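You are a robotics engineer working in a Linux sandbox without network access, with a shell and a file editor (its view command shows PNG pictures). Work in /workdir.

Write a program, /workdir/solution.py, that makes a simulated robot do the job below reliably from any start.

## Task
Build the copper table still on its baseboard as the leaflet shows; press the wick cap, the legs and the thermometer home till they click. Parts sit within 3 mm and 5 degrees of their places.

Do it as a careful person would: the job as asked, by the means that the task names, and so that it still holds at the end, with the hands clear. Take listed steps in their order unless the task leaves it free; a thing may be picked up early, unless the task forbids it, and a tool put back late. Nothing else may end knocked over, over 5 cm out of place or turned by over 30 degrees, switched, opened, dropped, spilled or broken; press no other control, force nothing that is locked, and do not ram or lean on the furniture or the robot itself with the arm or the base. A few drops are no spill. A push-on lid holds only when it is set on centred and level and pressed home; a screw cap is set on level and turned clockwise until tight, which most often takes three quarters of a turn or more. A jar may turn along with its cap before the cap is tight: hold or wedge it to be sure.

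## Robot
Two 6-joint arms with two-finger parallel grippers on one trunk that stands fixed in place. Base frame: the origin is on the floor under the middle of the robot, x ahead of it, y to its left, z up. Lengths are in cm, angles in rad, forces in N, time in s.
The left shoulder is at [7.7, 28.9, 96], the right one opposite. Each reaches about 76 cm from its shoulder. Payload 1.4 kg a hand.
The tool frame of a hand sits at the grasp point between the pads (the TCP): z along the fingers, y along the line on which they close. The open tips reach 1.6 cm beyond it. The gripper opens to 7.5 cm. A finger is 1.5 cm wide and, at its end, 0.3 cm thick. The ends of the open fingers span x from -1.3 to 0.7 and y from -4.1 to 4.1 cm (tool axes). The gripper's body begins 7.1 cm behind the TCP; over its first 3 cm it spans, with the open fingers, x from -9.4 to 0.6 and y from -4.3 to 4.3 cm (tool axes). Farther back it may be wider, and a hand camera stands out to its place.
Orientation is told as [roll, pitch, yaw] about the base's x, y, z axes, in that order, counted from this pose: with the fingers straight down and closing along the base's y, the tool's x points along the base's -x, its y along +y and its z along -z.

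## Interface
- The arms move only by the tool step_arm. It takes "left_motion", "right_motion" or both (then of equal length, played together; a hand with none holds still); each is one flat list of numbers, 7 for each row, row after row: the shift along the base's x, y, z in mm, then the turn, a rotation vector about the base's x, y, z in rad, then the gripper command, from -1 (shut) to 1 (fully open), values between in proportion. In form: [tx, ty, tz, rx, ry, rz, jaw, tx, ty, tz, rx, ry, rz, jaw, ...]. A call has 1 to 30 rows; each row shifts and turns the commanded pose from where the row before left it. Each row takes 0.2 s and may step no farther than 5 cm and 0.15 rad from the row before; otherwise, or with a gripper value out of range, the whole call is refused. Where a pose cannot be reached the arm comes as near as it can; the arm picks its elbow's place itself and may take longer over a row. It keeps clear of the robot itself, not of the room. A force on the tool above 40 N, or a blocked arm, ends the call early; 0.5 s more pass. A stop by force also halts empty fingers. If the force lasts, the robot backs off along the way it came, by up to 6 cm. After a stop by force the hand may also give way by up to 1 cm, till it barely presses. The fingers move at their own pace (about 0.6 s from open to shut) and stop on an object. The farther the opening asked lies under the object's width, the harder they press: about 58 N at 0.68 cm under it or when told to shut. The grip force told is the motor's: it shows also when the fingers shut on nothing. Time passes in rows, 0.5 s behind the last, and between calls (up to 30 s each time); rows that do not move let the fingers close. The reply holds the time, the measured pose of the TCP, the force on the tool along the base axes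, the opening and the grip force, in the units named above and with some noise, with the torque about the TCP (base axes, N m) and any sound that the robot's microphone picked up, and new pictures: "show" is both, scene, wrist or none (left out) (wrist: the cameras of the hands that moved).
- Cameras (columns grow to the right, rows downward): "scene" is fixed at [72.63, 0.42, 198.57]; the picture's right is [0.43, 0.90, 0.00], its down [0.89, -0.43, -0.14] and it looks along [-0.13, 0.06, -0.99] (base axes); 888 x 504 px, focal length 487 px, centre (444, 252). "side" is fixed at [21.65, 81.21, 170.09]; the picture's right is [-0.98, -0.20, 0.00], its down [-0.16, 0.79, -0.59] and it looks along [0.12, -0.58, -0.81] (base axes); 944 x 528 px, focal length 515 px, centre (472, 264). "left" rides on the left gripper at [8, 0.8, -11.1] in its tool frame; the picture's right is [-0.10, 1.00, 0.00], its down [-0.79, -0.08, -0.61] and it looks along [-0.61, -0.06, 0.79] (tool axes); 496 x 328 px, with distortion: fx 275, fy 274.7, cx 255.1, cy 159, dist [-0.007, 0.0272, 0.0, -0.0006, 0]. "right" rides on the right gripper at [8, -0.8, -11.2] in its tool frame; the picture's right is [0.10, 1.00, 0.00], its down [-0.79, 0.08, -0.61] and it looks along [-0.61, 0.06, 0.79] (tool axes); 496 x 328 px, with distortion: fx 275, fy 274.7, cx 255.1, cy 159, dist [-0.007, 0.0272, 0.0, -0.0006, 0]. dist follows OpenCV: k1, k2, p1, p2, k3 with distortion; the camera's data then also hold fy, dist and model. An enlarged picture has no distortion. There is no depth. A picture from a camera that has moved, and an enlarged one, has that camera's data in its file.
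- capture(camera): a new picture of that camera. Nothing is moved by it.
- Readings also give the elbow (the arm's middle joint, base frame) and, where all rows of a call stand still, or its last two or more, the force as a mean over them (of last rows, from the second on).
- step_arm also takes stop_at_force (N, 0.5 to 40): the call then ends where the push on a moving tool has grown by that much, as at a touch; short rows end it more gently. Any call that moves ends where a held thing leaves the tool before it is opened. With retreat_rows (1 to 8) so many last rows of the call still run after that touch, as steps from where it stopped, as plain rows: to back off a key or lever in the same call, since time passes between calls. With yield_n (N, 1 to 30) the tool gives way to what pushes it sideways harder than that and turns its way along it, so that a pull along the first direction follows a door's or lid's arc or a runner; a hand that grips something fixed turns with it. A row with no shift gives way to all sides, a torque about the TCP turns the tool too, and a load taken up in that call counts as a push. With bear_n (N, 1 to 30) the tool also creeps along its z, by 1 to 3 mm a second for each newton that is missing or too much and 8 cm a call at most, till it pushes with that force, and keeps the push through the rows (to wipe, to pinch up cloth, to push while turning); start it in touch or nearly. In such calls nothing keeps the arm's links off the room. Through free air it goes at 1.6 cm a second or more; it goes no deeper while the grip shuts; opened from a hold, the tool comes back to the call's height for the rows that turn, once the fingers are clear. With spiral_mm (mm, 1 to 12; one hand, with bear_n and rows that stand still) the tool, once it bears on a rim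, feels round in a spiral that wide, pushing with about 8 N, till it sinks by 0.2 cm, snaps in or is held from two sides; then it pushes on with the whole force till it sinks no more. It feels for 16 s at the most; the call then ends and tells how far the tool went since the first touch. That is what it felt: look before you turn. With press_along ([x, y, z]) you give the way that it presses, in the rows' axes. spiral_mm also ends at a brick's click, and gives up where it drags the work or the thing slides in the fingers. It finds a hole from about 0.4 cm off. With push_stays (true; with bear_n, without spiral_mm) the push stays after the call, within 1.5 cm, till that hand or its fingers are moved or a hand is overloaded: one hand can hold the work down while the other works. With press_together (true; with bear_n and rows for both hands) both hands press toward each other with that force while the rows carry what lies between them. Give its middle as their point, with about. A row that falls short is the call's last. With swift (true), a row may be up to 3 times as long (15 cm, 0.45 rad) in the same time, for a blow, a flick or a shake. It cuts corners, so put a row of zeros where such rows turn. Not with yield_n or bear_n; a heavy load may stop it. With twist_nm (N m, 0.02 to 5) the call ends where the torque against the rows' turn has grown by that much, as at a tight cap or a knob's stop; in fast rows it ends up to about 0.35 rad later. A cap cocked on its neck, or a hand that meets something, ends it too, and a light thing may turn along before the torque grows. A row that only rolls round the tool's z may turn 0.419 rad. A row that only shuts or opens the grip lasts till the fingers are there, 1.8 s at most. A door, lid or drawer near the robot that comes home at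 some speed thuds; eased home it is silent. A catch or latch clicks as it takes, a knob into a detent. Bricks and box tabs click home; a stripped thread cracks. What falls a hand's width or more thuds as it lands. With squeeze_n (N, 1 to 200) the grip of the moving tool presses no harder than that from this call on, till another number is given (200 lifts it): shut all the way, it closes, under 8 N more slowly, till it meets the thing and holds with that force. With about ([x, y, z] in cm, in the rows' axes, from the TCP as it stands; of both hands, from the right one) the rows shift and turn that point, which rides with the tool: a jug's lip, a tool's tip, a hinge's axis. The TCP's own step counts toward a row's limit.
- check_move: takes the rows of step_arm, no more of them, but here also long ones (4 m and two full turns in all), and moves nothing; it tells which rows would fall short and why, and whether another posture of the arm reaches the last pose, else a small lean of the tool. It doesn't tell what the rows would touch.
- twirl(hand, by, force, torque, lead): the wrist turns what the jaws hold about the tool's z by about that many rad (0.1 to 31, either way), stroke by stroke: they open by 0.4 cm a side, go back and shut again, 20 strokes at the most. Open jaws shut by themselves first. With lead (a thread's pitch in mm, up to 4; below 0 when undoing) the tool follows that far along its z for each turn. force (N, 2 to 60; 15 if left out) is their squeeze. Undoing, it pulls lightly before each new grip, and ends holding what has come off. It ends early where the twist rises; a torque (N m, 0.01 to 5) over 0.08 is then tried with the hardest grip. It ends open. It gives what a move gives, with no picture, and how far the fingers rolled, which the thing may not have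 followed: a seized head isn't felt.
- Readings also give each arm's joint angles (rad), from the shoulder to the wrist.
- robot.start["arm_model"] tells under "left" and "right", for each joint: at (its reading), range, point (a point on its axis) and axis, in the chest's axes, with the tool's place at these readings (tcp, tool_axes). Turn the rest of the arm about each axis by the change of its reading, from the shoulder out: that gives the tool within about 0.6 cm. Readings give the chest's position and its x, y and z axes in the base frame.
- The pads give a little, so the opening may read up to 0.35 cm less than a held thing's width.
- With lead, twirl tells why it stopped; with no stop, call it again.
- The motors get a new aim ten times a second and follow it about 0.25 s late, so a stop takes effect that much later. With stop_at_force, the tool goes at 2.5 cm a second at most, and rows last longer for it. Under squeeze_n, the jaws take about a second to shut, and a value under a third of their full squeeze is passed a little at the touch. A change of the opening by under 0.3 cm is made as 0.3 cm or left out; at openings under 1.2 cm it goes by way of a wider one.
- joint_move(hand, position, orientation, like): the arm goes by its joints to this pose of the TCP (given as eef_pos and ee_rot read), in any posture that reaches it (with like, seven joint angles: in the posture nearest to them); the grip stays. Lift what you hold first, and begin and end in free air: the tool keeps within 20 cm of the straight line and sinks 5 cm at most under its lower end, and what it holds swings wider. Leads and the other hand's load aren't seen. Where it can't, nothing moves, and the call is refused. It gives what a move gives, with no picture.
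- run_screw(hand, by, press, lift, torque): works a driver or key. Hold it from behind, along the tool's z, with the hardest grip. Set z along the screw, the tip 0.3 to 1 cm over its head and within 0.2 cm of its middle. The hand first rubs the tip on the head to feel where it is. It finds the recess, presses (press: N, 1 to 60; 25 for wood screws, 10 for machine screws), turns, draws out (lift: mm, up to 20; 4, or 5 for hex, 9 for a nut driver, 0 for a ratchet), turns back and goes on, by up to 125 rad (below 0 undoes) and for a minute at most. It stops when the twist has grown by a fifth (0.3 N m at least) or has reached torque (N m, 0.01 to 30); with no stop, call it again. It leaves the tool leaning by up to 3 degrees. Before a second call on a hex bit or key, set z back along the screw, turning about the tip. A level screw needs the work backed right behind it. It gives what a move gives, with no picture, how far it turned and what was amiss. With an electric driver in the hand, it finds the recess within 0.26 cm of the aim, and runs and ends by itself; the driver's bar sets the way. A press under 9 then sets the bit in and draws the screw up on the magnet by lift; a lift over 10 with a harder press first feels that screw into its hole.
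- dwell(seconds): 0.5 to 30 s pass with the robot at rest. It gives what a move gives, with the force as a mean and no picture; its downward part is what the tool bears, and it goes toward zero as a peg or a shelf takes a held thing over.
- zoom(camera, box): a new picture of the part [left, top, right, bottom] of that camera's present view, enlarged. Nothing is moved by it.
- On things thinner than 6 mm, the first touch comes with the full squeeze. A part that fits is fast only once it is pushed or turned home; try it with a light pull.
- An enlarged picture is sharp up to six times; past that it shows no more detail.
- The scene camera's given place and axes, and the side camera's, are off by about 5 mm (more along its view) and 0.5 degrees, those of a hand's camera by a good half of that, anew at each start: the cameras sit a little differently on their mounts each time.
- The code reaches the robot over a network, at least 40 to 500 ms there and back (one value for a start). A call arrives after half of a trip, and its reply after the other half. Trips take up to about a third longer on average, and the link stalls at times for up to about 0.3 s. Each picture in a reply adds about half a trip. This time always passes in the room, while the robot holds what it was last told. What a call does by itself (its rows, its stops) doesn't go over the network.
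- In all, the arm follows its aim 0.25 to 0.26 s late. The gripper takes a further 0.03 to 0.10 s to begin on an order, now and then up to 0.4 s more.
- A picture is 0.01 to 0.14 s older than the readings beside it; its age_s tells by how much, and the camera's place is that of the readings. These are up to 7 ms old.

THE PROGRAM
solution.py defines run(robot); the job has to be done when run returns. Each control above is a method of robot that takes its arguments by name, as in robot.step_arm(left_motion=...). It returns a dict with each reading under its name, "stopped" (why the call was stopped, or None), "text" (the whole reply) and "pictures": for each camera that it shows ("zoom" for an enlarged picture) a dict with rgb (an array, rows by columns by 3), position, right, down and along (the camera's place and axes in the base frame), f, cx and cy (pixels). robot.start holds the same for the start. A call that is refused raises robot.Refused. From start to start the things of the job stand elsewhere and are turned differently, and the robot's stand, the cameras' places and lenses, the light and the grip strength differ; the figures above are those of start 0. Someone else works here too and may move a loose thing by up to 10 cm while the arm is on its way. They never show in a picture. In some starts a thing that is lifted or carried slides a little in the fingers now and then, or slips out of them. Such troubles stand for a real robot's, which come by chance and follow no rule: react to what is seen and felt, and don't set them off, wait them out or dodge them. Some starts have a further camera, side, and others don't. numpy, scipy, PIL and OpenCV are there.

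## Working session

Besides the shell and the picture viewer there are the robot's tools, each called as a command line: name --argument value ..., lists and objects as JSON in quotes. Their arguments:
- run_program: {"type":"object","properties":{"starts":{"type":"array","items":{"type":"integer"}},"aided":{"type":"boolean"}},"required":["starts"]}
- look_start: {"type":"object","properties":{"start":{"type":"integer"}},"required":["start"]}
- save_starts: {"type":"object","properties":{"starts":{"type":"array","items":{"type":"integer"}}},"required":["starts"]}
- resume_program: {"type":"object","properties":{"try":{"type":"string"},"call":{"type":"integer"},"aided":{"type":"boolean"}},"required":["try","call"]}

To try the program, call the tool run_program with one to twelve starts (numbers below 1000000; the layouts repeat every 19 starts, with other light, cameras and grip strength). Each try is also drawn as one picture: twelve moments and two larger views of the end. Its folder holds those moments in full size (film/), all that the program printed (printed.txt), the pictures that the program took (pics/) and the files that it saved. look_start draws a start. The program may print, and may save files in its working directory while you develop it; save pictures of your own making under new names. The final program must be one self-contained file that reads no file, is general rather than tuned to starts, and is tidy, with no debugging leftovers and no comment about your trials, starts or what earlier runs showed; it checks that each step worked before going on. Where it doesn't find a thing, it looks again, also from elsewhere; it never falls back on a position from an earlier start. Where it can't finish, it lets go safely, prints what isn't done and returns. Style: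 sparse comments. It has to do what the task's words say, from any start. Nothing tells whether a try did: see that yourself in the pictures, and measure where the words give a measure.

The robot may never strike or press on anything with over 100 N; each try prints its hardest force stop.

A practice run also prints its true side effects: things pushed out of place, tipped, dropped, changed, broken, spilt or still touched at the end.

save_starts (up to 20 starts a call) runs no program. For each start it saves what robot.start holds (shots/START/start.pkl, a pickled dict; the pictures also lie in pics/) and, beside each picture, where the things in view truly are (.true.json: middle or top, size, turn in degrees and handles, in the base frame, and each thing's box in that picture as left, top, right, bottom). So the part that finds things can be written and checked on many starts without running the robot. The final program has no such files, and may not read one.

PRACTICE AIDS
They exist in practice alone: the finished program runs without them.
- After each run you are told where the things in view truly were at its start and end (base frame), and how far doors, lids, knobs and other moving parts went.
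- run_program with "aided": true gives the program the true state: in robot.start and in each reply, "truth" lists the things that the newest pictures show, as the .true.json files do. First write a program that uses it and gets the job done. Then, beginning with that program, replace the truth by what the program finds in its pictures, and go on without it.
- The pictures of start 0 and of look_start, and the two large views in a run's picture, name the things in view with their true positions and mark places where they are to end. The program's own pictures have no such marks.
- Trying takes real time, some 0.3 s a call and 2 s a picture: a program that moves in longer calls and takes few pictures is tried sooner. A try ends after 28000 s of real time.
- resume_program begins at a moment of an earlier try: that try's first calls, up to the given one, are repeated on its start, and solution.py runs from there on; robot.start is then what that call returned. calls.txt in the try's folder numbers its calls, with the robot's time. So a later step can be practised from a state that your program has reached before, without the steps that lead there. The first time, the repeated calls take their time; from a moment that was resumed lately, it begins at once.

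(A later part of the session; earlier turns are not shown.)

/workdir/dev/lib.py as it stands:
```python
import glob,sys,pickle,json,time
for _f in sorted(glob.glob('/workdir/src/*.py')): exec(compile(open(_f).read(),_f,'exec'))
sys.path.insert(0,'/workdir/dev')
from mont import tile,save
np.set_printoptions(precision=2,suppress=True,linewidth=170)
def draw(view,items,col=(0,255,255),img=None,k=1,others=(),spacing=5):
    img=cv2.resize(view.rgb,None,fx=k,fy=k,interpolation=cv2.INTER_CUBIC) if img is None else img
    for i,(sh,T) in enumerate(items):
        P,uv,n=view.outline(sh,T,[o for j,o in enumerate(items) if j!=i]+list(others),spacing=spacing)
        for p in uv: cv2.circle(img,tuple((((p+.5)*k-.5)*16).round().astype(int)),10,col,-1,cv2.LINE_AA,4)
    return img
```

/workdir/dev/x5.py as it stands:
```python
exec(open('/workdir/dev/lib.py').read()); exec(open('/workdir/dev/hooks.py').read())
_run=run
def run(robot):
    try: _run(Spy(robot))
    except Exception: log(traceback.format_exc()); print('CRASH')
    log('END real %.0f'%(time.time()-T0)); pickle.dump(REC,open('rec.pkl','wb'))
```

run_program --starts '[40,43,47,53]'

```text
start 40: the program ran to its end; ended at 1117 s after 632 calls; force stops 0; side effects: none; picture: runs/019_start40/film.png
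truly, at the start (base frame, cm): still baseboard middle [46.1, -4.2, 78.4], turned -99.0 degrees; spirit burner middle [31.1, 10.1, 75.8], turned -118.0 degrees; stand ring middle [51.4, 24.2, 75.9], turned -94.0 degrees; copper boiler middle [35.7, 29.8, 78.4], turned 61.0 degrees; herb sieve middle [33.3, 42.3, 76.8], turned -61.0 degrees; onion head middle [37.0, -31.6, 78.9], turned -93.0 degrees; receiving glass middle [23.5, 1.3, 76.3], turned 110.0 degrees; copper cooler middle [25.4, -34.6, 77.9], turned 128.0 degrees; copper coil middle [59.4, -44.2, 76.6], turned 139.0 degrees; wick cap middle [31.9, -3.6, 75.3], turned 37.0 degrees; stand leg middle [49.4, -26.0, 79.6], turned -90.0 degrees; stand leg middle [49.4, -29.5, 79.6], turned -90.0 degrees; stand leg middle [49.4, -33.0, 79.6], turned -90.0 degrees; dial thermometer middle [39.7, -54.5, 75.8], turned -89.0 degrees; drilled parts block middle [49.4, -35.2, 75.1], turned -90.0 degrees; ring rest middle [51.4, 24.2, 74.9], turned -114.0 degrees
truly, at the end (base frame, cm): still baseboard middle [46.1, -4.2, 78.4], turned -99.0 degrees; spirit burner middle [47.4, 4.2, 77.6], turned -118.0 degrees; stand ring middle [51.4, 24.2, 75.9], turned -94.0 degrees; copper boiler middle [35.7, 29.8, 78.4], turned 61.0 degrees; herb sieve middle [33.3, 42.3, 76.8], turned -61.0 degrees; onion head middle [37.0, -31.6, 78.9], turned -93.0 degrees; receiving glass middle [23.5, 1.3, 76.3], turned 110.0 degrees; copper cooler middle [25.4, -34.6, 77.9], turned 128.0 degrees; copper coil middle [59.4, -44.2, 76.6], turned 139.0 degrees; wick cap middle [44.2, 44.1, 75.3], turned -82.0 degrees; stand leg middle [49.4, -26.0, 79.6], turned -90.0 degrees; stand leg middle [49.4, -29.5, 79.6], turned -90.0 degrees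; stand leg middle [49.4, -33.0, 79.6], turned -90.0 degrees; dial thermometer middle [39.7, -54.5, 75.8], turned -89.0 degrees
Trying again, as the cap does not go in.
Trying again, as the cap does not go in.
Trying again, as the cap does not go in.
Trying again, as the cap does not go in.
Trying again, as neither hand can bring the cap to its place.
Trying again, as neither hand can bring the cap to its place.
Trying again, as neither hand can bring the cap to its place.
Trying again, as neither hand can bring the cap to its place.
Not in place: cap, leg, leg, leg, ring, boiler, sieve, glass, cooler, coil, head, thermometer.

start 43: the program ran to its end; ended at 1959 s after 1030 calls; force stops 0; side effects: none; picture: runs/019_start43/film.png
truly, at the start (base frame, cm): still baseboard middle [38.7, 1.9, 78.4], turned -86.0 degrees; spirit burner middle [23.0, -11.4, 75.8], turned -84.0 degrees; stand ring middle [51.6, 27.4, 75.9], turned -87.0 degrees; copper boiler middle [29.1, 40.9, 78.4], turned 97.0 degrees; herb sieve middle [47.2, 44.1, 76.8], turned 43.0 degrees; onion head middle [37.3, -25.3, 78.9], turned -88.0 degrees; receiving glass middle [53.5, 3.4, 76.3], turned 27.0 degrees; copper cooler middle [38.3, -44.2, 77.9], turned -173.0 degrees; copper coil middle [34.9, -41.8, 76.6], turned 111.0 degrees; wick cap middle [22.2, 15.1, 75.3], turned -132.0 degrees; stand leg middle [48.4, -20.7, 79.6], turned -86.0 degrees; stand leg middle [48.6, -24.2, 79.6], turned -86.0 degrees; stand leg middle [48.9, -27.7, 79.6], turned -86.0 degrees; dial thermometer middle [25.0, -24.3, 75.8], turned 153.0 degrees; drilled parts block middle [49.1, -29.9, 75.1], turned -86.0 degrees; ring rest middle [51.6, 27.4, 74.9], turned -107.0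 degrees
truly, at the end (base frame, cm): still baseboard middle [38.7, 1.9, 78.4], turned -86.0 degrees; spirit burner middle [38.0, 10.4, 77.6], turned 12.0 degrees; stand ring middle [51.6, 27.4, 75.9], turned -87.0 degrees; copper boiler middle [29.1, 40.9, 78.4], turned 97.0 degrees; herb sieve middle [47.2, 44.1, 76.8], turned 43.0 degrees; onion head middle [37.3, -25.3, 78.9], turned -88.0 degrees; receiving glass middle [53.5, 3.4, 76.3], turned 27.0 degrees; copper cooler middle [38.3, -44.2, 77.9], turned -173.0 degrees; copper coil middle [34.9, -41.8, 76.6], turned 111.0 degrees; wick cap middle [23.6, 20.1, 75.3], turned -120.0 degrees; stand leg middle [48.4, -20.7, 79.6], turned -86.0 degrees; stand leg middle [48.6, -24.2, 79.6], turned -86.0 degrees; stand leg middle [48.9, -27.7, 79.6], turned -86.0 degrees; dial thermometer middle [25.0, -24.3, 75.8], turned 153.0 degrees
Trying again, as the cap does not go in.
Trying again, as the cap does not go in.
Trying again, as the cap does not go in.
Trying again, as the cap does not go in.
Trying again, as the cap does not go in.
Trying again, as the cap does not go in.
Trying again, as the cap does not go in.
Trying again, as the cap does not go in.
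Not in place: cap, leg, leg, leg, ring, boiler, sieve, glass, cooler, coil, head, thermometer.

start 47: the program ran to its end; ended at 1470 s after 792 calls; force stops 0; side effects: none; picture: runs/019_start47/film.png
truly, at the start (base frame, cm): still baseboard middle [46.7, 1.6, 78.4], turned -88.0 degrees; spirit burner middle [55.6, 44.2, 75.8], turned 169.0 degrees; stand ring middle [56.9, 29.1, 75.9], turned -95.0 degrees; copper boiler middle [34.4, 28.9, 78.4], turned 147.0 degrees; herb sieve middle [34.4, 48.1, 76.8], turned -5.0 degrees; onion head middle [42.7, -26.9, 78.9], turned -101.0 degrees; receiving glass middle [60.8, -9.8, 76.3], turned 30.0 degrees; copper cooler middle [29.1, -33.2, 77.9], turned -177.0 degrees; copper coil middle [54.2, -58.7, 76.6], turned 88.0 degrees; wick cap middle [29.8, 18.3, 75.3], turned 174.0 degrees; stand leg middle [53.7, -21.3, 79.6], turned -76.0 degrees; stand leg middle [54.5, -24.7, 79.6], turned -76.0 degrees; stand leg middle [55.4, -28.1, 79.6], turned -76.0 degrees; dial thermometer middle [29.8, -12.2, 75.8], turned 55.0 degrees; ring rest middle [56.9, 29.1, 74.9], turned -115.0 degrees; drilled parts block middle [55.9, -30.3, 75.1], turned -76.0 degrees
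truly, at the end (base frame, cm): still baseboard middle [46.7, 1.6, 78.4], turned -88.0 degrees; spirit burner middle [46.4, 10.1, 77.6], turned 133.0 degrees; stand ring middle [56.9, 29.1, 75.9], turned -95.0 degrees; copper boiler middle [34.4, 28.9, 78.4], turned 147.0 degrees; herb sieve middle [34.4, 48.1, 76.8], turned -5.0 degrees; onion head middle [42.7, -26.9, 78.9], turned -101.0 degrees; receiving glass middle [60.8, -9.8, 76.3], turned 30.0 degrees; copper cooler middle [29.1, -33.2, 77.9], turned -177.0 degrees; copper coil middle [54.2, -58.7, 76.6], turned 88.0 degrees; wick cap middle [29.3, 1.4, 75.3], turned 173.0 degrees; stand leg middle [53.7, -21.3, 79.6], turned -76.0 degrees; stand leg middle [54.5, -24.7, 79.6], turned -76.0 degrees; stand leg middle [55.4, -28.1, 79.6], turned -76.0 degrees; dial thermometer middle [29.8, -12.2, 75.8], turned 55.0 degrees
Trying again, as the cap does not go in.
Trying again, as the cap does not go in.
Trying again, as the cap does not go in.
Trying again, as the cap does not go in.
Trying again, as the cap does not go in.
Trying again, as the cap does not go in.
Trying again, as neither hand can bring the cap to its place.
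Trying again, as neither hand can bring the cap to its place.
Not in place: cap, leg, leg, leg, ring, boiler, sieve, glass, cooler, coil, head, thermometer.

start 53: the program ran to its end; ended at 1548 s after 1062 calls; force stops 0; side effects: none; picture: runs/019_start53/film.png
truly, at the start (base frame, cm): still baseboard middle [44.3, -4.3, 78.4], turned -98.0 degrees; spirit burner middle [28.3, -1.5, 75.8], turned 100.0 degrees; stand ring middle [42.8, 29.1, 75.9], turned -89.0 degrees; copper boiler middle [25.8, 32.2, 78.4], turned -48.0 degrees; herb sieve middle [44.5, 45.6, 76.8], turned 50.0 degrees; onion head middle [29.4, -41.0, 78.9], turned -176.0 degrees; receiving glass middle [44.0, -33.4, 76.3], turned -162.0 degrees; copper cooler middle [25.8, -22.1, 77.9], turned 35.0 degrees; copper coil middle [65.0, -58.6, 76.6], turned 105.0 degrees; wick cap middle [53.6, 16.4, 75.3], turned 129.0 degrees; stand leg middle [53.5, -30.9, 79.6], turned -90.0 degrees; stand leg middle [53.5, -34.4, 79.6], turned -90.0 degrees; stand leg middle [53.5, -37.9, 79.6], turned -90.0 degrees; dial thermometer middle [57.6, -30.0, 75.8], turned -92.0 degrees; ring rest middle [42.8, 29.1, 74.9], turned -109.0 degrees; drilled parts block middle [53.5, -40.1, 75.1], turned -90.0 degrees
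truly, at the end (base frame, cm): still baseboard middle [44.3, -4.3, 78.4], turned -98.0 degrees; spirit burner middle [45.4, 4.2, 77.6], turned 134.0 degrees; stand ring middle [42.8, 29.1, 75.9], turned -89.0 degrees; copper boiler middle [25.8, 32.2, 78.4], turned -48.0 degrees; herb sieve middle [44.5, 45.6, 76.8], turned 50.0 degrees; onion head middle [29.4, -41.0, 78.9], turned -176.0 degrees; receiving glass middle [44.0, -33.4, 76.3], turned -162.0 degrees; copper cooler middle [25.8, -22.1, 77.9], turned 35.0 degrees; copper coil middle [65.0, -58.6, 76.6], turned 105.0 degrees; wick cap middle [29.4, 43.7, 75.3], turned -73.0 degrees; stand leg middle [53.5, -30.9, 79.6], turned -90.0 degrees; stand leg middle [53.5, -34.4, 79.6], turned -90.0 degrees; stand leg middle [53.5, -37.9, 79.6], turned -90.0 degrees; dial thermometer middle [57.6, -30.0, 75.8], turned -92.0 degrees
Trying again, as the cap does not go in.
Trying again, as the cap does not go in.
Trying again, as the cap does not go in.
Trying again, as the cap does not go in.
Trying again, as the cap does not go in.
Trying again, as the cap does not go in.
Trying again, as the cap does not go in.
Trying again, as the cap does not go in.
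Not in place: cap, leg, leg, leg, ring, boiler, sieve, glass, cooler, coil, head, thermometer.
```

```bash
cd /workdir; grep -v '^seek' runs/019_start40/log.txt | cut -c1-220 | head -70
```

```text
[2 8s]   glance
[12 8s]   find leaflet scene sure 0.87 [72.09  4.49 87.11  1.  ]
[12 8s]   find baseboard scene sure 0.74 [46.05 -4.08 78.43  1.  ]
[12 8s]   find block scene sure 0.66 [ 49.34 -35.06  75.11   1.  ]
[12 8s]   find ring scene sure 0.67 [51.3  24.27 75.83  1.  ]
[12 8s]   find boiler scene sure 0.67 [35.59 29.72 78.42  1.  ]
[12 8s]   find head scene sure 0.68 [ 36.98 -31.46  78.66   1.  ]
[12 8s]   find cooler scene sure 0.65 [ 25.33 -34.51  77.97   1.  ]
[12 8s]   find sieve scene sure 0.74 [33.15 42.27 76.8   1.  ]
[12 8s]   find burner scene sure 0.55 [30.96 10.1  75.79  1.  ]
[12 8s]   find cap scene sure 0.74 [31.83 -3.55 75.3   1.  ]
[12 8s]   find coil scene sure 0.68 [ 59.39 -44.    76.63  -0.02]
[12 8s]   find thermometer scene sure 0.49 [ 39.7  -54.41  75.79   0.03]
[12 8s]   find glass scene sure 0.49 [23.44  1.38 76.29  1.  ]
[12 8s]   find rest scene sure 0.46 [51.28 24.24 74.87  1.  ]
[12 8s] STEP burner 0 real 301
[14 49s]     seek#1 calibrate baseboard score 0.62 n 577 strain 0.5 [-0.5 -3.2  1.2  2.2 -0.5  1.1]
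[16 52s]     seek#2 calibrate baseboard score 0.63 n 520 strain 0.3 [ 2.9  2.5  1.8 -0.5  0.5 -0.5]
[18 56s]     seek#3 calibrate baseboard score 0.67 n 692 strain 0.1 [-1.9 -1.1  2.2 -0.2  0.3  0.2]
[20 61s]     seek#4 calibrate baseboard score 0.68 n 427 strain 0.2 [ 1.6 -1.3 -0.4 -0.  -0.   0. ]
[22 65s]     seek#5 calibrate baseboard score 0.64 n 437 strain 0.2 [ 0.9  1.1 -0.8 -0.  -0.  -0.2]
[24 70s]     seek#6 calibrate baseboard score 0.68 n 640 strain 0.1 [-1.  -0.4 -0.4  0.2 -0.  -0. ]
[27 82s]     seek#7 calibrate baseboard score 0.56 n 541 strain 2.7 [-3.8  0.2 -4.2 -1.1 -3.4  4.4]
[29 86s]     seek#8 calibrate baseboard score 0.57 n 492 strain 2.1 [-7.3  4.3 -3.   0.3  1.  -2.3]
[31 91s]     seek#9 calibrate baseboard score 0.63 n 410 strain 0.8 [ 4.1  4.8 -0.5 -0.4 -0.8  1.1]
[33 98s]     seek#10 calibrate baseboard score 0.72 n 491 strain 2.3 [-1.9  5.8  2.8  0.3  0.2  0.2]
[36 108s]     seek#11 calibrate baseboard score 0.75 n 532 strain 1.1 [ 3.3  2.3  0.7 -0.4  0.4 -0. ]
[38 113s]     seek#12 calibrate baseboard score 0.59 n 461 strain 0.4 [-1.2  1.4 -0.9 -0.1 -0.4  0.1]
[42 120s]   glance leaf 0.81 base 0.74 bloc 0.88 ring 0.68 boil 0.68 head 0.69 cool 0.70 siev 0.73 burn 0.55 cap 0.73 coil 0.69 ther 0.49 leg 0.45 leg 0.44 leg 0.50 glas 0.49 rest 0.44
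[42 120s] CAL 0.44 [-0.4 -0.6  0. ] [] [ 0.42  0.02 -0.05 -0.38 -2.16  1.95] [-1.68  0.49 -0.28  1.76  2.23  4.38]
[45 120s]   glance leaf 0.81 base 0.74 bloc 0.88 ring 0.68 boil 0.68 head 0.69 cool 0.71 siev 0.73 burn 0.56 cap 0.73 coil 0.69 ther 0.50 leg 0.44 leg 0.44 leg 0.50 glas 0.49 rest 0.45
[45 120s] STEP burner 1 real 401
[45 120s]   choose burner 0.26 left lean 16 z 2.0
[47 134s]     seek#13 spot burner score 0.71 n 261 strain 4.0 [ 1.  -1.6 -2.3 -0.2 -0.2 -0. ]
[48 138s]    trim [-0.6  0.8 -1.1  0.3  0.2 -0.2]
[50 142s]    trim [-0.   0.3 -0.1  0.1  0.   0.1]
[51 142s]     seek#14 spot burner score 0.69 n 299 strain 0.6 [ 0.9 -0.5  0.  -0.2 -0.  -0. ]
[52 145s]    trim [-1.5  1.2 -0.1  0.3  0.1  0.1]
[53 146s]    trim [-0.3 -0.9  0.3  0.  -0.3  0.1]
[56 150s]     seek#15 gauge burner score 0.70 n 267 strain 2.1 [ 0.9  1.1  0.  -0.2 -0.  -0. ]
[56 150s]   took burner w 5.02 local [ 0.2  1.4  0.1  0.4  0.1 -0. ]
[58 153s]     seek#16 gauge burner score 0.66 n 217 strain 0.1 [-0.5  0.1 -0.3  0.1  0.4  0. ]
[58 153s]   carried burner w 5.02 lean 16
[59 161s]    step | right hand out of reach, approached as far as the arm can: row 29 (row 29: the arm would meet the other arm; short by 0.4 cm and 0.017 rad)
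[59 161s]   post right
[60 161s]     seek#17 register baseboard score 0.64 n 416 strain 0.4 [-0.2  0.7 -0.3 -0.1  0.1  0.1]
[61 161s]     seek#18 register baseboard score 0.67 n 656 strain 1.8 [ 1.4 -1.1 -0.4  0.1 -0.2 -0.1]
[61 161s]     seek#19 gauge burner score 0.52 n 274 strain 0.5 [-0.9  1.1  1.4  0.  -0.1  0. ]
[61 161s]    measure [-0.5  0.4 21.5  0.3 -0.2 -0.2]
[62 165s]    trim [-0.2  0.5  4.5  0.5  0.1 -0.1]
[63 168s]    trim [-0.6 -0.2  4.5  0.2  0.2  0.1]
[64 168s]    step | left hand out of reach, approached as far as the arm can: row 1 (row 1: the arm would meet the other arm; short by 0.6 cm and 0.0 rad)
[64 168s]    lower True 0.45 F [-0.3, 0.3, -1.6]
[65 170s]    trim [0.2 0.6 7.5 0.2 0.3 0.2]
[66 170s]     seek#20 register baseboard score 0.69 n 317 strain 0.4 [-0.1  0.6 -0.1  0.1  0.1  0. ]
[67 170s]     seek#21 register baseboard score 0.64 n 742 strain 0.0 [ 0.  -0.   0.1 -0.  -0.1  0. ]
[67 170s]     seek#22 gauge burner score 0.51 n 367 strain 0.1 [-0.3  0.2 -0.3  0.3  0.2  0. ]
[67 170s]    measure [ 0.   0.3 19.6  0.4  0.3  0.2]
[68 174s]    step | left hand out of reach, approached as far as the arm can: row 1 (row 1: the arm would meet the other arm; short by 0.4 cm and 0.0 rad)
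[69 175s]    step | left hand out of reach, approached as far as the arm can: row 1 (row 1: the arm would meet the other arm; short by 0.4 cm and 0.0 rad)
[69 175s]    lower False 1.96 F [0.1, -1.1, 0.1]
[70 175s]     seek#23 register baseboard score 0.69 n 320 strain 0.1 [ 0.1 -0.1  0.1  0.   0.  -0.1]
[71 175s]     seek#24 register baseboard score 0.64 n 738 strain 0.0 [-0.1 -0.   0.1 -0.  -0.   0. ]
[71 175s]     seek#25 gauge burner score 0.50 n 365 strain 0.0 [ 0.1 -0.   0.1  0.  -0.  -0. ]
[71 175s]    measure [-0.   0.6 19.2  0.4  0.2  0.3]
[72 179s]    bear 3 dev [-4.5  2.7 -3.7  0.7  1.1 -0. ] F [-3.1, 2.2, -0.1] [-0.01, -0.08, 0.03] lean 16
[73 179s]     seek#26 register baseboard score 0.72 n 366 strain 0.2 [ 0.2 -0.5  0.3 -0.  -0.   0.1]
[74 179s]     seek#27 register baseboard score 0.66 n 700 strain 0.0 [ 0.  -0.1 -0.  -0.  -0.   0. ]
[74 179s]     seek#28 gauge burner score 0.52 n 368 strain 0.2 [-0.2  0.3  0.2  0.4  0.3 -0. ]
[74 179s]    measure [-5.4  4.5 15.5  1.5  1.7  0.1]
```

```bash
cd /workdir; wc -l src/*.py dev/hooks.py dev/x5.py; cat src/k_job.py
```

```text
   80 src/a_math.py
  181 src/b_shapes.py
   66 src/c_parts.py
  194 src/d_view.py
   68 src/e_kin.py
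  229 src/f_arm.py
  146 src/g_room.py
   91 src/h_plan.py
  164 src/h_survey.py
  172 src/i_cell.py
  393 src/k_job.py
   69 dev/hooks.py
    6 dev/x5.py
 1859 total

# ---------------------------------------------------------------- the job

class Job(Cell):
    def __init__(self, robot):
        super().__init__(robot)
        self.parts, self.sockets = [body for kind in KIT for body in self.things if body.kind == kind], {}

    def goal(self, part):
        kit = KIT[part.kind]
        T = pose(apply(self.named(kit.on).T, kit.at), self.board.T[:3, :3]) @ pose([*self.sockets.get(part, (0, 0)), 0])
        funnel = self.named("coil")
        if part.kind == "head" and self.board.bears(funnel):
            T = T @ spin(np.clip(heading(apply(inv(T) @ funnel.T, 9 * EZ)), -2 * DEG, 2 * DEG))
        return T

    def home(self, part):
        kit = KIT[part.kind]
        if not (part.sure and part.parent is self.named(kit.on)):
            return False
        if kit.click:
            return part.clicked
        off = inv(self.goal(part)) @ part.T
        turn = 0 if kit.turns == 36 else wrap(heading(off[:, 0]), 2 * np.pi / kit.turns)
        return norm(off[:3, 3]) < 0.3 and off[2, 2] > np.cos(4.5 * DEG) and abs(turn) < 4.5 * DEG

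    @contextlib.contextmanager
    def foreseen(self, part):
        """For a while, things stand as they will when a part's turn has come."""
        before = [(p, p.parent, p.local) for p in self.parts[:self.parts.index(part)] if not self.board.bears(p)]
        for p, _, _ in before:
            p.put(self.goal(p), self.named(KIT[p.kind].on))
        yield self.goal(part)
        for p, parent, local in before:
            p.parent, p.local = parent, local

    def demands(self, part, T):
        """How far a part has to rise to come free of a place, and how hard it is pressed there."""
        kit = KIT[part.kind]
        seated = norm((T - self.goal(part))[:2, 3]) < 1.5
        return (kit.gates[0] + 1.5, kit.click) if seated else (3, 0)

    def options(self, part, T, room, wanted=(True, True), push=0):
        G, widths, _ = holds(part.kind)
        return np.array([effort(arm, room, T @ G, opening(widths)[:, None], w, push) for arm, w in zip(self.arms, wanted)])

    def room(self, part, T):
        return Room(solids(self.besides(part)) + [(part.shape, T)])

    def choose(self, part, start, goal):
        """The cost, arm, hold and width that take a part from one pose to another."""
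        (G, widths, costs), turns, (rise, push) = holds(part.kind), KIT[part.kind].turns, self.demands(part, goal)
        here, there = self.room(part, start), self.room(part, goal)
        pick = self.options(part, start, here, np.isfinite(best_turn(self.options(part, goal, None), turns)))
        put = self.options(part, goal, there, np.isfinite(best_turn(pick, turns)), push)
        for _ in range(60):
            total = pick + best_turn(put, turns) + costs[:, None]
            a, h, t = np.unravel_index(np.argmin(total), total.shape)
            if np.isinf(total[a, h, t]):
                break
            same = np.arange(t, t + 36, 36 // turns) % 36
            u, arm, width = same[np.argmin(put[a, h, same])], self.arms[a], opening(widths[h])
            if way_out(arm, here, start @ G[h, t], width, self.demands(part, start)[0]) is None:
                pick[a, h, t] = np.inf
            elif way_out(arm, there, goal @ G[h, u], width, rise) is None:
                put[a, h, u] = np.inf
            else:
                return Plan(total[a, h, t], arm, G[h, t], widths[h])
        return Plan(np.inf, None, None, None)

    def free_places(self, part, flat):
        """Poses in which a part can be set down between the other things, and how cramped each is."""
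        yaws = [0] if KIT[part.kind].turns == 36 and flat[2, 2] > 0.95 else np.arange(12) * 30 * DEG
        if part.kind == "ring" and self.named("rest").sure:
            return shifted(self.named("rest").T, 1.8 * EZ) @ spin(yaws), 0 * yaws
        others = np.concatenate([apply(b.T, b.shape.points) for b in self.besides(part)])[:, :2]
        radius = norm(apply(flat, part.shape.points)[:, :2], axis=1).max()
        spots = np.reshape(np.mgrid[20:75:3.0, -55:56:3.0], (2, -1)).T
        clear = np.where(within(self.corners, spots, -radius - 3), cKDTree(others).query(spots)[0] - radius, 0)
        spots, clear = spots[clear > 1.5], clear[clear > 1.5]
        places = np.array([pose([*p, 0]) @ spin(yaw) @ flat for p in spots for yaw in yaws]).reshape(-1, 4, 4)
        return places, np.repeat(0.25 * np.maximum(5 - clear, 0), len(yaws))

    def detour(self, part):
        """The best way to a part's seat with a new grip on the table between: its cost, the first plan and that place."""
        (G, _, costs), kit, flat = holds(part.kind), KIT[part.kind], as_set_down(part.kind)[0]
        places, rough = self.free_places(part, flat)
        with self.foreseen(part) as goal:
            last = self.options(part, goal, self.room(part, goal), push=kit.click)
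        upright = (np.abs((flat @ G)[..., 2, 1]) < 0.1) & ((flat @ G)[..., 2, 2] < -0.5)
        for end in self.options(part, part.T, self.room(part, part.T)), last:
            known = np.where(upright, best_turn(end, kit.turns) + costs[:, None], np.inf)
            least = np.full(len(places), np.inf)
            for arm, cost in zip(self.arms, known):
                ok = np.isfinite(cost)
                for hold, c in list(zip(G[ok], cost[ok]))[::ok.sum() // 150 + 1]:
                    least = np.minimum(least, c + effort(arm, None, places @ hold, 0))
            rough = rough + least
        best = (np.inf, None, None)
        for _ in range(12):
            if not np.isfinite(rough).any() or rough.min() + 0.5 > best[0]:
                break
            T = places[np.argmin(rough)]
            rough = rough + 1.5 * (norm(places[:, :3, 3] - T[:3, 3], axis=1) < 7) * (places[:, :3, 2] @ T[:3, 2] > 0.8)
            first = self.choose(part, part.T, T)
            if first.arm:
                with self.foreseen(part) as goal:
                    best = min(best, (first.cost + self.choose(part, T, goal).cost, first, T), key=lambda way: way[0])
        return best

    def spot(self, arm, part, shift, turn):
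        """Measures a part that stands or lies with a hand's camera."""
        view = arm.look(part.centre, part.shape.radius + 2 * shift + 0.5)
        F = pose(part.centre)
        fit = seek([view], [(part.shape, inv(F) @ part.T)], F, doubt_at_rest(part.T, shift, turn), self.hiding(arm, part))
        if fit.score < 0.25:
            part.sure = False
            raise Mishap("the %s is not where it was" % part.kind)
        part.put(fit.T @ inv(F) @ part.T)

    def take(self, part, plan):
        (arm, G, width), rise = plan[1:], self.demands(part, part.T)[0]
        back = way_out(arm, self.room(part, part.T), part.T @ G, opening(width), rise)
        arm.jaw = opening(width)
        self.travel(arm, arm.solve(shifted(part.T @ G, back))[0])
        self.spot(arm, part, 0.5, 3)
        arm.reach(shifted(part.T @ G, back), 0.3, 1)
        arm.reach(part.T @ G, 0.2, 2)
        self.spot(arm, part, 0.15, 1)
        arm.reach(part.T @ G, 0.12, 3)
        arm.grip(0, squeeze_n=KIT[part.kind].squeeze)
        if abs(arm.width + 0.12 - width) > min(0.45, 0.5 * width):
            part.sure = False
            arm.grip(opening(width))
            raise Mishap("the fingers have not closed on the %s" % part.kind)
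        held = inv(arm.T) @ part.T
        part.parent, part.local, part.width = arm, shifted(held, -EY * apply(held @ G, PAD)[1]), arm.width
        arm.load, arm.refuge = part, None
        arm.reach(shifted(arm.T, rise * EZ), 0.6, 2)
        self.gauge(arm, [arm.look(part.centre, part.shape.radius + 1)], 0.2, 3)

    def gauge(self, arm, views, shift, turn):
        """Measures how a part sits in the fingers."""
        part, F = arm.load, arm.T @ pose(PAD)
        prior = belief([shift, min(shift, 0.1), shift], [min(turn / 2, 2), turn, min(turn / 2, 2)], F[:3, :3])
        guesses = [F @ pose(R=rot(a * turn * DEG * EY)) for a in np.arange(-4, 5) / 2] if turn > 5 else None
        hiding = solids(self.besides(part)) + screens(arm, len(views) == 1)
        fit = seek(views, [(part.shape, inv(F) @ part.T)], F, prior, hiding, guesses)
        if fit.score < 0.2:
            raise Mishap("the %s is not seen in the fingers" % part.kind)
        part.put(fit.T @ inv(F) @ part.T, arm)

    def measure(self, arm, watcher, goal, wide=False):
        """The shift and turn that would take the part in the hand to the goal."""
        part = arm.load
        focus, radius = part.centre - EZ, part.shape.radius + (4 if wide else 2)
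        own, across = (self.register(camera, focus, radius) for camera in (arm, watcher))
        if not across.tied:
            raise Mishap("the still is not where it was")
        self.gauge(arm, [own, across] if own.tied else [own], *((0.3, 3) if wide else (0.15, 1.5)))
        if not own.tied:
            views = [across] + [self.register(camera, focus, radius + 2) for camera in self.fixed if camera is not watcher]
            F = pose(part.centre)
            fit = seek([v for v in views if v.tied], [(part.shape, inv(F) @ part.T)], F, belief(0.25, 0.7), self.hiding(watcher, part))
            arm.drift = fit.T @ inv(F) @ arm.drift
        return gap(part.T, goal)

    def aim(self, arm, goal):
        """The goal, turned to suit the arm that holds the part, and the way out for its fingers, if there are any."""
        part = arm.load
        goals, (rise, push) = goal @ TURNS[::36 // KIT[part.kind].turns], self.demands(part, goal)
        room, width = self.room(part, goal), opening(arm.width)
        cost = effort(arm, room, goals @ inv(part.local), width, push=push)
        for i in np.argsort(cost)[:np.isfinite(cost).sum()]:
            back = way_out(arm, room, goals[i] @ inv(part.local), width, rise)
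            if back is not None:
                return goals[i], back

    def carry(self, arm, goal):
        """Brings the part in the hand over a place, allowing for any slide on the way."""
        part = arm.load
        for _ in range(3):
            aimed, held = self.aim(arm, goal), part.local
            if not aimed:
                raise Mishap("the %s cannot be set in as it is held" % part.kind)
            turned, back = aimed
            self.travel(arm, arm.solve(shifted(turned, self.demands(part, goal)[0] * EZ) @ inv(held))[0])
            self.gauge(arm, [arm.look(part.centre, part.shape.radius + 2)], 0.4, 8)
            if norm(gap(held, part.local) * [1, 1, 1, 8, 8, 8]) < 0.6:
                break
        return turned, back

    def post(self, arm, goal):
        """Brings the other hand's camera to where it sees the part and its seat from the side."""
        part, watcher, (rise, push) = arm.load, self.other(arm), self.demands(arm.load, goal)
        T, placed = goal @ inv(part.local), shifted(goal, KIT[part.kind].gates[0] * EZ)
        q, focus = arm.solve(T)[0], placed[:3, 3] + 0.5 * EZ
        postures, eyes = vantages(watcher, Room(solids(self.besides()), arm, q), focus, (24, 31, 39, 48))
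        for busy in arm.solve(shifted(T, rise * EZ - 4 * T[:3, 2]))[0], arm.pressing(q, push):
            ok = Room([], arm, busy).gaps(watcher, postures, watcher.jaw).min(-1) > 1
            postures, eyes = postures[ok], eyes[ok]
        sight, own = unit(focus - eyes), unit(focus - (T @ arm.mount)[:3, 3])
        score = norm(np.cross(sight, own), axis=1) * np.minimum(norm(sight[:, :2], axis=1) + 0.2, 1) - 0.004 * norm(focus - eyes, axis=1)
        hiding = solids(self.besides(part)) + screens(arm, False, arm.solve(placed @ inv(part.local))[0])
        best = np.argsort(-score)[:30]
        for i in best:
            P = part.shape.edges(placed, eyes[i], 0.4)[0]
            seen = ~np.any([shape.hides(To, P, eyes[i]) for shape, To in hiding], 0)
            score[i] *= np.average(seen, weights=1 / (3 + norm(P - focus, axis=1)))
        room = Room(solids(self.besides()), arm)
        for i in best[np.argsort(-score[best])][:4]:
            try:
                way = room.route(watcher, postures[i], watcher.jaw)
            except Mishap:
                continue
            watcher.follow(way)
            return watcher
        return self.fixed[-1]

    def enter(self, arm, watcher, goal):
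        """Lines the part up as it glides down to each opening, and lowers it; tells whether it went into the last."""
        part, kit = arm.load, KIT[arm.load.kind]
        for gate in kit.gates:
            high = (part.T - goal)[2, 3] - gate
            if high > 1.3 and not arm.lower(high - 1, 0.7):
                return False
            for i, hover in enumerate((0.6, 0.4, 0.3, 0.25, 0.25, 0.25)):
                arm.trim(shifted(goal, (gate + hover) * EZ) @ inv(part.local), part.local[:3, 3])
                d = self.measure(arm, watcher, goal)
                if norm(d[:2]) < kit.play * (0.7 + 0.15 * i) and norm(d[3:5 + (kit.turns < 36)]) < 1.2 * DEG:
                    break
        arm.lower((part.T - goal)[2, 3], 0.4)
        for _ in range(2):
            if -self.measure(arm, watcher, goal)[2] < kit.gates[-1] - 0.25:
                return True
            arm.bear(arm.T, 3)
        return False

    def press(self, arm, watcher, goal, clicks):
        """Bears on the part, and harder until it clicks if it is one that does."""
        part = arm.load
        for force in range(4, 33, 4) if KIT[part.kind].click else (3,):
            T = shifted(arm.T, EZ * (goal - part.T)[2, 3] / 2) if force < 5 else shifted(T, EZ * (arm.T - T)[2, 3] / 2)
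            if not arm.bear(T, force) or self.link.clicks > clicks:
                break
        arm.bear(arm.T, 0)
        arm.relax()
        return self.measure(arm, watcher, goal)

    def release(self, arm, back, parent=None):
        part, width = arm.load, opening(arm.width)
        arm.line(arm.T)
        part.put(part.T, parent)
        part.clarity, arm.load, arm.refuge = 0, None, shifted(arm.T, back)
        arm.grip(width)
        arm.reach(arm.refuge, 0.6, 1)

    def set_down(self, arm, place):
        part = arm.load
        place, back = self.carry(arm, place)
        arm.reach(shifted(place, 0.8 * EZ) @ inv(part.local), 0.15, 2)
        arm.lower(1.3, 0.35)
        self.release(arm, back)
        part.put(shifted(place, (part.T - place)[:3, 3] * [1, 1, 0]))
        self.spot(arm, part, 0.4, 4)

    def put_aside(self, arm):
        """Sets the part in the hand down wherever its hold allows."""
        part = arm.load
        for flat in as_set_down(part.kind):
            places, cost = self.free_places(part, flat)
            cost = cost + effort(arm, None, places[:, None] @ TURNS[::max(3, 36 // KIT[part.kind].turns)] @ inv(part.local), 0).min(1)
            for place in places[np.argsort(cost)[:np.isfinite(cost).sum()]][:60:3]:
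                if self.aim(arm, place):
                    return self.set_down(arm, place)
        raise Mishap("there is no place to set the %s down" % part.kind)

    def shift(self, part, plan, place):
        self.take(part, plan)
        self.set_down(plan.arm, place)
        self.park()

    def prepare(self, part):
        """Moves a part now if the still, once it is built up, would be in the way."""
        with self.foreseen(part) as goal:
            later = self.choose(part, part.T, goal).cost
            later = min(later, self.detour(part)[0]) if later > 3.5 else later
        if later > 3.5:
            cost, plan, place = self.detour(part)
            if cost + 1 < later:
                self.shift(part, plan, place)

    def fetch(self, part):
        """Takes a part in a hold that suits its seat, by way of another place on the table if need be."""
        for _ in range(3):
            plan = self.choose(part, part.T, self.goal(part))
            cost, first, place = self.detour(part) if plan.cost > 3.5 else (np.inf, None, None)
            if cost + 0.5 > plan.cost or not first:
                break
            self.shift(part, first, place)
        if not plan.arm:
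            raise Mishap("neither hand can bring the %s to its place" % part.kind)
        self.take(part, plan)

    def seat(self, arm):
        part, kit, clicks = arm.load, KIT[arm.load.kind], self.link.clicks
        goal, back = self.carry(arm, self.goal(part))
        watcher = self.post(arm, goal)
        for _ in range(4):
            self.measure(arm, watcher, goal, True)
            arm.reach(shifted(goal, (kit.gates[0] + 1) * EZ) @ inv(part.local), 0.2, 2)
            if self.enter(arm, watcher, goal):
                high = -self.press(arm, watcher, goal, clicks)[2]
                if self.link.clicks > clicks and kit.click or high < (0.05 if kit.click else 0.28):
                    break
            arm.line(shifted(arm.T, (kit.gates[0] + 1.3 - (part.T - goal)[2, 3]) * EZ))
        else:
            raise Mishap("the %s does not go in" % part.kind)
        part.clicked = True
        self.release(arm, back, self.named(kit.on))
        views = [self.register(camera, part.centre, part.shape.radius + 2, part) for camera in (arm, watcher)]
        F = pose(part.centre)
        fit = seek([v for v in views if v.tied], [(part.shape, inv(F) @ part.T)], F, belief(0.2, 2), solids(self.besides(part)) + screens(arm, True))
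        if fit.score > 0.25:
            part.put(fit.T @ inv(F) @ part.T, part.parent)
        self.park(self.other(arm), arm)
        return gap(goal, part.T)

    def recover(self):
        """Gets both hands clear after a mishap, and notes a part that has left the fingers."""
        for arm in self.arms:
            part = arm.load
            with contextlib.suppress(Mishap):
                arm.relax()
            if part and arm.width < part.width - min(0.6, 0.6 * part.width):
                part.put(shifted(as_set_down(part.kind)[0], part.centre * [1, 1, 0]))
                part.sure, arm.load = False, None
            if np.abs(PARK[arm.name] - arm.q).max() > 0.15:
                with contextlib.suppress(Mishap):
                    arm.reach(shifted(arm.T, 2.5 * EZ) if arm.refuge is None else arm.refuge, 0.6, 1)
            arm.refuge = None

    def advance(self, part, failures):
        """One try at the next step."""
        for body in self.board, part:
            if body.local is None or self.calibrated and not body.sure:
                raise Mishap("the %s is not to be found" % body.kind)
        if not self.calibrated:
            self.calibrate()
            far_first = sorted(THIRDS, key=lambda p: -apply(self.board.T, [*p, 0])[0])
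            self.sockets = dict(zip((p for p in self.parts if p.kind == "leg"), far_first))
            return
        for arm in self.arms:
            if arm.load and (arm.load is not part or failures % 2 == 0 or not self.aim(arm, self.goal(part))):
                self.put_aside(arm)
                self.park()
        if not isinstance(part.parent, Arm):
            if failures < 4 and part.kind in ("burner", "ring") and all(p.sure for p in self.parts):
                for later in self.parts[self.parts.index(part) + 1:]:
                    self.prepare(later)
            self.fetch(part)
        self.seat(part.parent)

    def build(self):
        """Works through the steps; gives the parts that are not in place."""
        tries = collections.Counter()
        while True:
            part = next((part for part in self.parts if not self.home(part)), self.board)
            tries[part] += 1
            if tries[part] > 8:
                break
            try:
                self.park()
                self.glance()
                self.search()
                part = next((part for part in self.parts if not self.home(part)), None)
                if part is None:
                    return []
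                self.advance(part, tries[part] - 1)
            except Mishap as mishap:
                print("Trying again, as %s." % mishap)
                self.recover()
        for arm in self.arms:
            with contextlib.suppress(Mishap):
                if arm.load:
                    self.put_aside(arm)
                self.park(arm)
        return [part for part in self.parts if not self.home(part)]


def run(robot):
    left = Job(robot).build()
    print("Not in place: %s." % ", ".join(part.kind for part in left) if left else "The still is built.")
```

```bash
cd /workdir; grep -v 'seek#' runs/019_start40/log.txt | cut -c1-170 | sed -n 45,150p
```

```text
[78 185s]    measure [-6.6  4.5 20.8  1.1  1.8  0.1]
[80 191s]    trim [-1.   1.  -1.8 -0.2 -0.3  0.1]
[81 193s]    trim [-0.3  0.6  1.8 -0.3 -0.4  0.1]
[83 193s]    measure [-0.4  0.6 13.9 -0.2 -0.2 -0. ]
[87 200s]    lower True 1.39 F [1.3, -0.8, -0.3]
[89 200s]    measure [ 1.8 -1.   3.6 -0.9 -1.1 -0. ]
[89 200s]   enter True
[90 204s]    bear 3 dev [-1.6  0.9 -1.4  0.1  0.3 -0. ] F [-1.3, 1.0, 2.7] [0.05, 0.07, 0.0] lean 17
[91 205s]    bear 0 dev [-0.  -0.2  0.6 -0.1 -0.   0. ] F [0.0, -0.1, -1.4] [0.03, 0.0, 0.01] lean 17
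[93 205s]    measure [-0.5  0.6  1.1 -0.1 -0.1  0. ]
[93 205s]   pressed
[100 228s] SEATED [ 0.  -0.1  0.4 -0.1  0.4 -0.1]
[103 228s]   glance leaf 0.82 base 0.74 bloc 0.88 ring 0.68 boil 0.68 head 0.69 cool 0.70 siev 0.73 burn 0.53 cap 0.72 coil 0.69 ther 0.49 leg 0.45 leg 0.44 leg 0.50 glas
[103 228s] STEP cap 0 real 534
[103 228s]   choose cap 1.69 left lean 0 z 1.4
[108 243s]    trim [ 0.4  2.1 -1.8  0.3  0.8  0.2]
[110 246s]    trim [1.4 0.5 0.4 0.2 0.5 0.3]
[111 247s]    trim [0.9 0.1 0.4 0.2 0.5 0.2]
[112 249s]    trim [-1.  -0.9  1.   0.3  0.5 -0.1]
[115 252s]   took cap w 2.56 local [-0.1  1.4  0.9 -0.3 -0.7 -0.1]
[118 259s]   carried cap w 2.56 lean 1
[119 265s]   post right
[121 265s]    measure [-3.8  2.6 19.9  0.1  0.5  0. ]
[122 270s]    trim [-2.5  2.1  0.1 -0.1  0.1 -0.3]
[123 272s]    trim [ 1.6 -0.6 -0.2 -0.8 -0.9 -0.3]
[124 275s]    trim [ 0.3  0.4  2.3 -0.6 -0.6 -0. ]
[126 275s]    measure [ 0.   0.6 16.4 -0.8 -0.4  0.1]
[127 279s]    trim [ 0.7  0.   0.4 -0.6 -0.2 -0.1]
[129 279s]    measure [ 0.7 -0.1 13.1 -0.7 -0.2 -0.2]
[130 282s]    trim [-0.6  0.3  0.3 -0.6  0.1  0. ]
[132 282s]    measure [-0.6  0.4 11.8 -0.7  0.2  0. ]
[133 286s]    trim [-0.9  0.7  0.2 -0.6  0.3  0. ]
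[135 286s]    measure [-0.8  0.6 11.  -0.6  0.3  0. ]
[136 289s]    trim [ 0.1 -0.  -0.3 -0.8  0.   0. ]
[138 289s]    measure [ 0.2 -0.1 10.9 -0.8  0.   0. ]
[141 294s]    lower True 1.09 F [-4.7, 2.1, 0.3]
[143 294s]    measure [-0.   0.1  1.2 -0.5  0.2 -0.1]
[143 294s]   enter True
[144 298s]    bear 4 dev [-0.8 -0.1 -0.3 -0.   0.3 -0. ] F [-2.1, 0.7, 4.6] [-0.04, 0.01, 0.0] lean 0
[145 299s]    bear 0 dev [ 0.2  0.2  1.4  0.2  0.1 -0. ] F [0.0, -0.3, 0.9] [0.02, -0.01, 0.0] lean 0
[147 299s]    measure [-0.8  0.4  1.3 -0.3  0.4 -0.1]
[147 299s]   pressed
[150 303s]    measure [-2.6  2.1 14.3  0.   0.8 -0.4]
[151 308s]    trim [ 0.5 -0.4  2.7 -0.4  0.3  0. ]
[152 310s]    trim [ 0.2 -0.1 -1.7 -0.6  0.1  0.1]
[153 312s]    trim [-0.9  0.6  1.6 -0.4  0.3  0.1]
[155 312s]    measure [-1.1  0.8 16.2 -0.2  0.4  0.2]
[156 317s]    trim [ 1.2 -1.   1.7 -0.7 -0.2  0.1]
[158 317s]    measure [ 1.1 -0.9 13.8 -0.6 -0.1  0. ]
[159 321s]    trim [ 0.1 -0.1  0.1 -0.5  0.   0. ]
[161 321s]    measure [ 0.3 -0.2 12.  -0.6  0.   0. ]
[164 327s]    lower True 1.2 F [0.0, 0.2, 0.3]
[166 327s]    measure [-0.2  0.1  3.7 -0.7 -0.1  0.1]
[166 327s]   enter True
[167 331s]    bear 4 dev [-1.5 -0.  -1.3 -0.2  0.3 -0.1] F [0.6, -1.1, 6.3] [0.0, 0.04, -0.01] lean 1
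[168 332s]    bear 0 dev [ 0.6  0.3  0.8 -0.1 -0.4 -0. ] F [2.5, -2.5, 0.9] [0.0, 0.02, -0.01] lean 0
[170 332s]    measure [-1.   0.4  1.3 -1.  -0.2 -0.1]
[170 332s]   pressed
[173 336s]    measure [-2.7  1.9 18.9 -0.4  0.4 -0.1]
[174 342s]    trim [ 3.  -2.3  6.8 -1.5 -0.9 -0.1]
[176 345s]    trim [-0.4 -0.1 -0.7  0.3  0.3  0.2]
[178 345s]    measure [-0.7 -0.2 13.5  0.3  0.4  0.3]
[179 349s]    trim [ 1.2 -1.8 -0.1  0.4  0.1  0.1]
[181 349s]    measure [ 1.  -1.9 12.7  0.4  0.1  0.1]
[182 354s]    trim [-1.4  0.4 -1.7  0.9  0.6  0. ]
[184 354s]    measure [-1.5  0.5  9.6  0.9  0.5 -0. ]
[185 358s]    trim [ 1.  -1.5 -0.3  0.5  0.  -0. ]
[187 358s]    measure [ 1.  -1.6 10.6  0.6  0.4  0. ]
[188 363s]    trim [ 0.   1.  -2.   1.2  0.4  0.3]
[190 363s]    measure [0.1 1.2 9.4 1.2 0.1 0.3]
[191 368s]    trim [ 0.9 -1.   0.5  0.4 -0.3  0. ]
[193 368s]    measure [ 0.9 -0.9 10.6  0.4 -0.3  0. ]
[196 374s]    lower True 1.06 F [0.9, -0.5, 1.3]
[198 374s]    measure [-0.  -0.5  2.3  0.1 -0.4 -0. ]
[198 374s]   enter True
[199 378s]    bear 4 dev [-0.9 -0.2 -0.4 -0.1  0.3 -0. ] F [1.4, -2.9, 6.2] [-0.07, 0.03, 0.02] lean 1
[200 379s]    bear 0 dev [ 0.4  0.   0.5  0.  -0.1  0. ] F [-0.9, 1.1, 0.0] [-0.02, 0.01, 0.02] lean 1
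[202 379s]    measure [-0.3 -0.1  1.4  0.1 -0.4  0.1]
[202 379s]   pressed
[205 383s]    measure [-0.5  0.2 19.9  0.1 -0.5  0.1]
[206 388s]    trim [ 0.4 -0.2  3.6 -0.1 -0.8  0.1]
[208 388s]    measure [ 0.1 -0.5 18.  -0.  -0.5  0.1]
[209 394s]    trim [-0.4 -0.1 -0.8 -0.1 -0.6 -0.1]
[211 394s]    measure [-0.4 -0.3 11.8 -0.1 -0.7 -0.2]
[212 398s]    trim [-0.5 -0.3  0.4 -0.1 -0.7 -0.2]
[214 398s]    measure [-0.5 -0.3 11.8 -0.1 -0.7 -0.2]
[215 403s]    trim [-0.7  0.2  0.8  0.1 -0.7 -0.2]
[217 403s]    measure [-0.9  0.1 11.9  0.1 -0.7 -0.2]
[218 407s]    trim [-0.4 -0.1 -1.  -0.1 -1.   0.1]
[220 407s]    measure [-0.3 -0.1  9.5 -0.2 -1.   0.1]
[223 412s]    lower False 0.95 F [1.1, -1.4, 3.9]
[225 412s]    measure [ 2.  -1.   8.5 -0.3 -1.6  0.2]
[226 416s]    bear 3 dev [-0.7  0.3 -0.7  0.2  0.2 -0. ] F [-2.9, 2.6, 2.2] [-0.02, 0.03, -0.01] lean 2
[228 416s]    measure [ 2.1 -1.   8.5 -0.3 -1.6  0.1]
[229 420s]    bear 3 dev [ 0.1 -0.2  0.3  0.   0.1 -0. ] F [1.4, -0.4, 2.4] [-0.02, 0.01, 0.01] lean 2
[229 420s]   enter False
[230 422s]   !! seat the cap does not go in
[230 422s] MISHAP the cap does not go in
[231 423s]   recovered [(2.56, 'cap'), (7.5, None)]
[238 438s]   glance leaf 0.81 base 0.73 bloc 0.88 ring 0.68 boil 0.68 head 0.69 cool 0.71 siev 0.73 burn 0.52 cap 0.72 coil 0.69 ther 0.51 leg 0.44 leg 0.44 leg 0.49 glas
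[238 438s] STEP cap 1 real 865
[241 451s]   carried cap w 2.56 lean 1
[242 458s]   post right
[244 458s]    measure [-0.7 -0.  19.   0.  -0.1 -0.2]
[245 462s]    trim [-2.3  1.9  1.3  0.5  0.2 -0.1]
[247 462s]    measure [-2.   1.7 15.8  0.6  0.3 -0.1]
```

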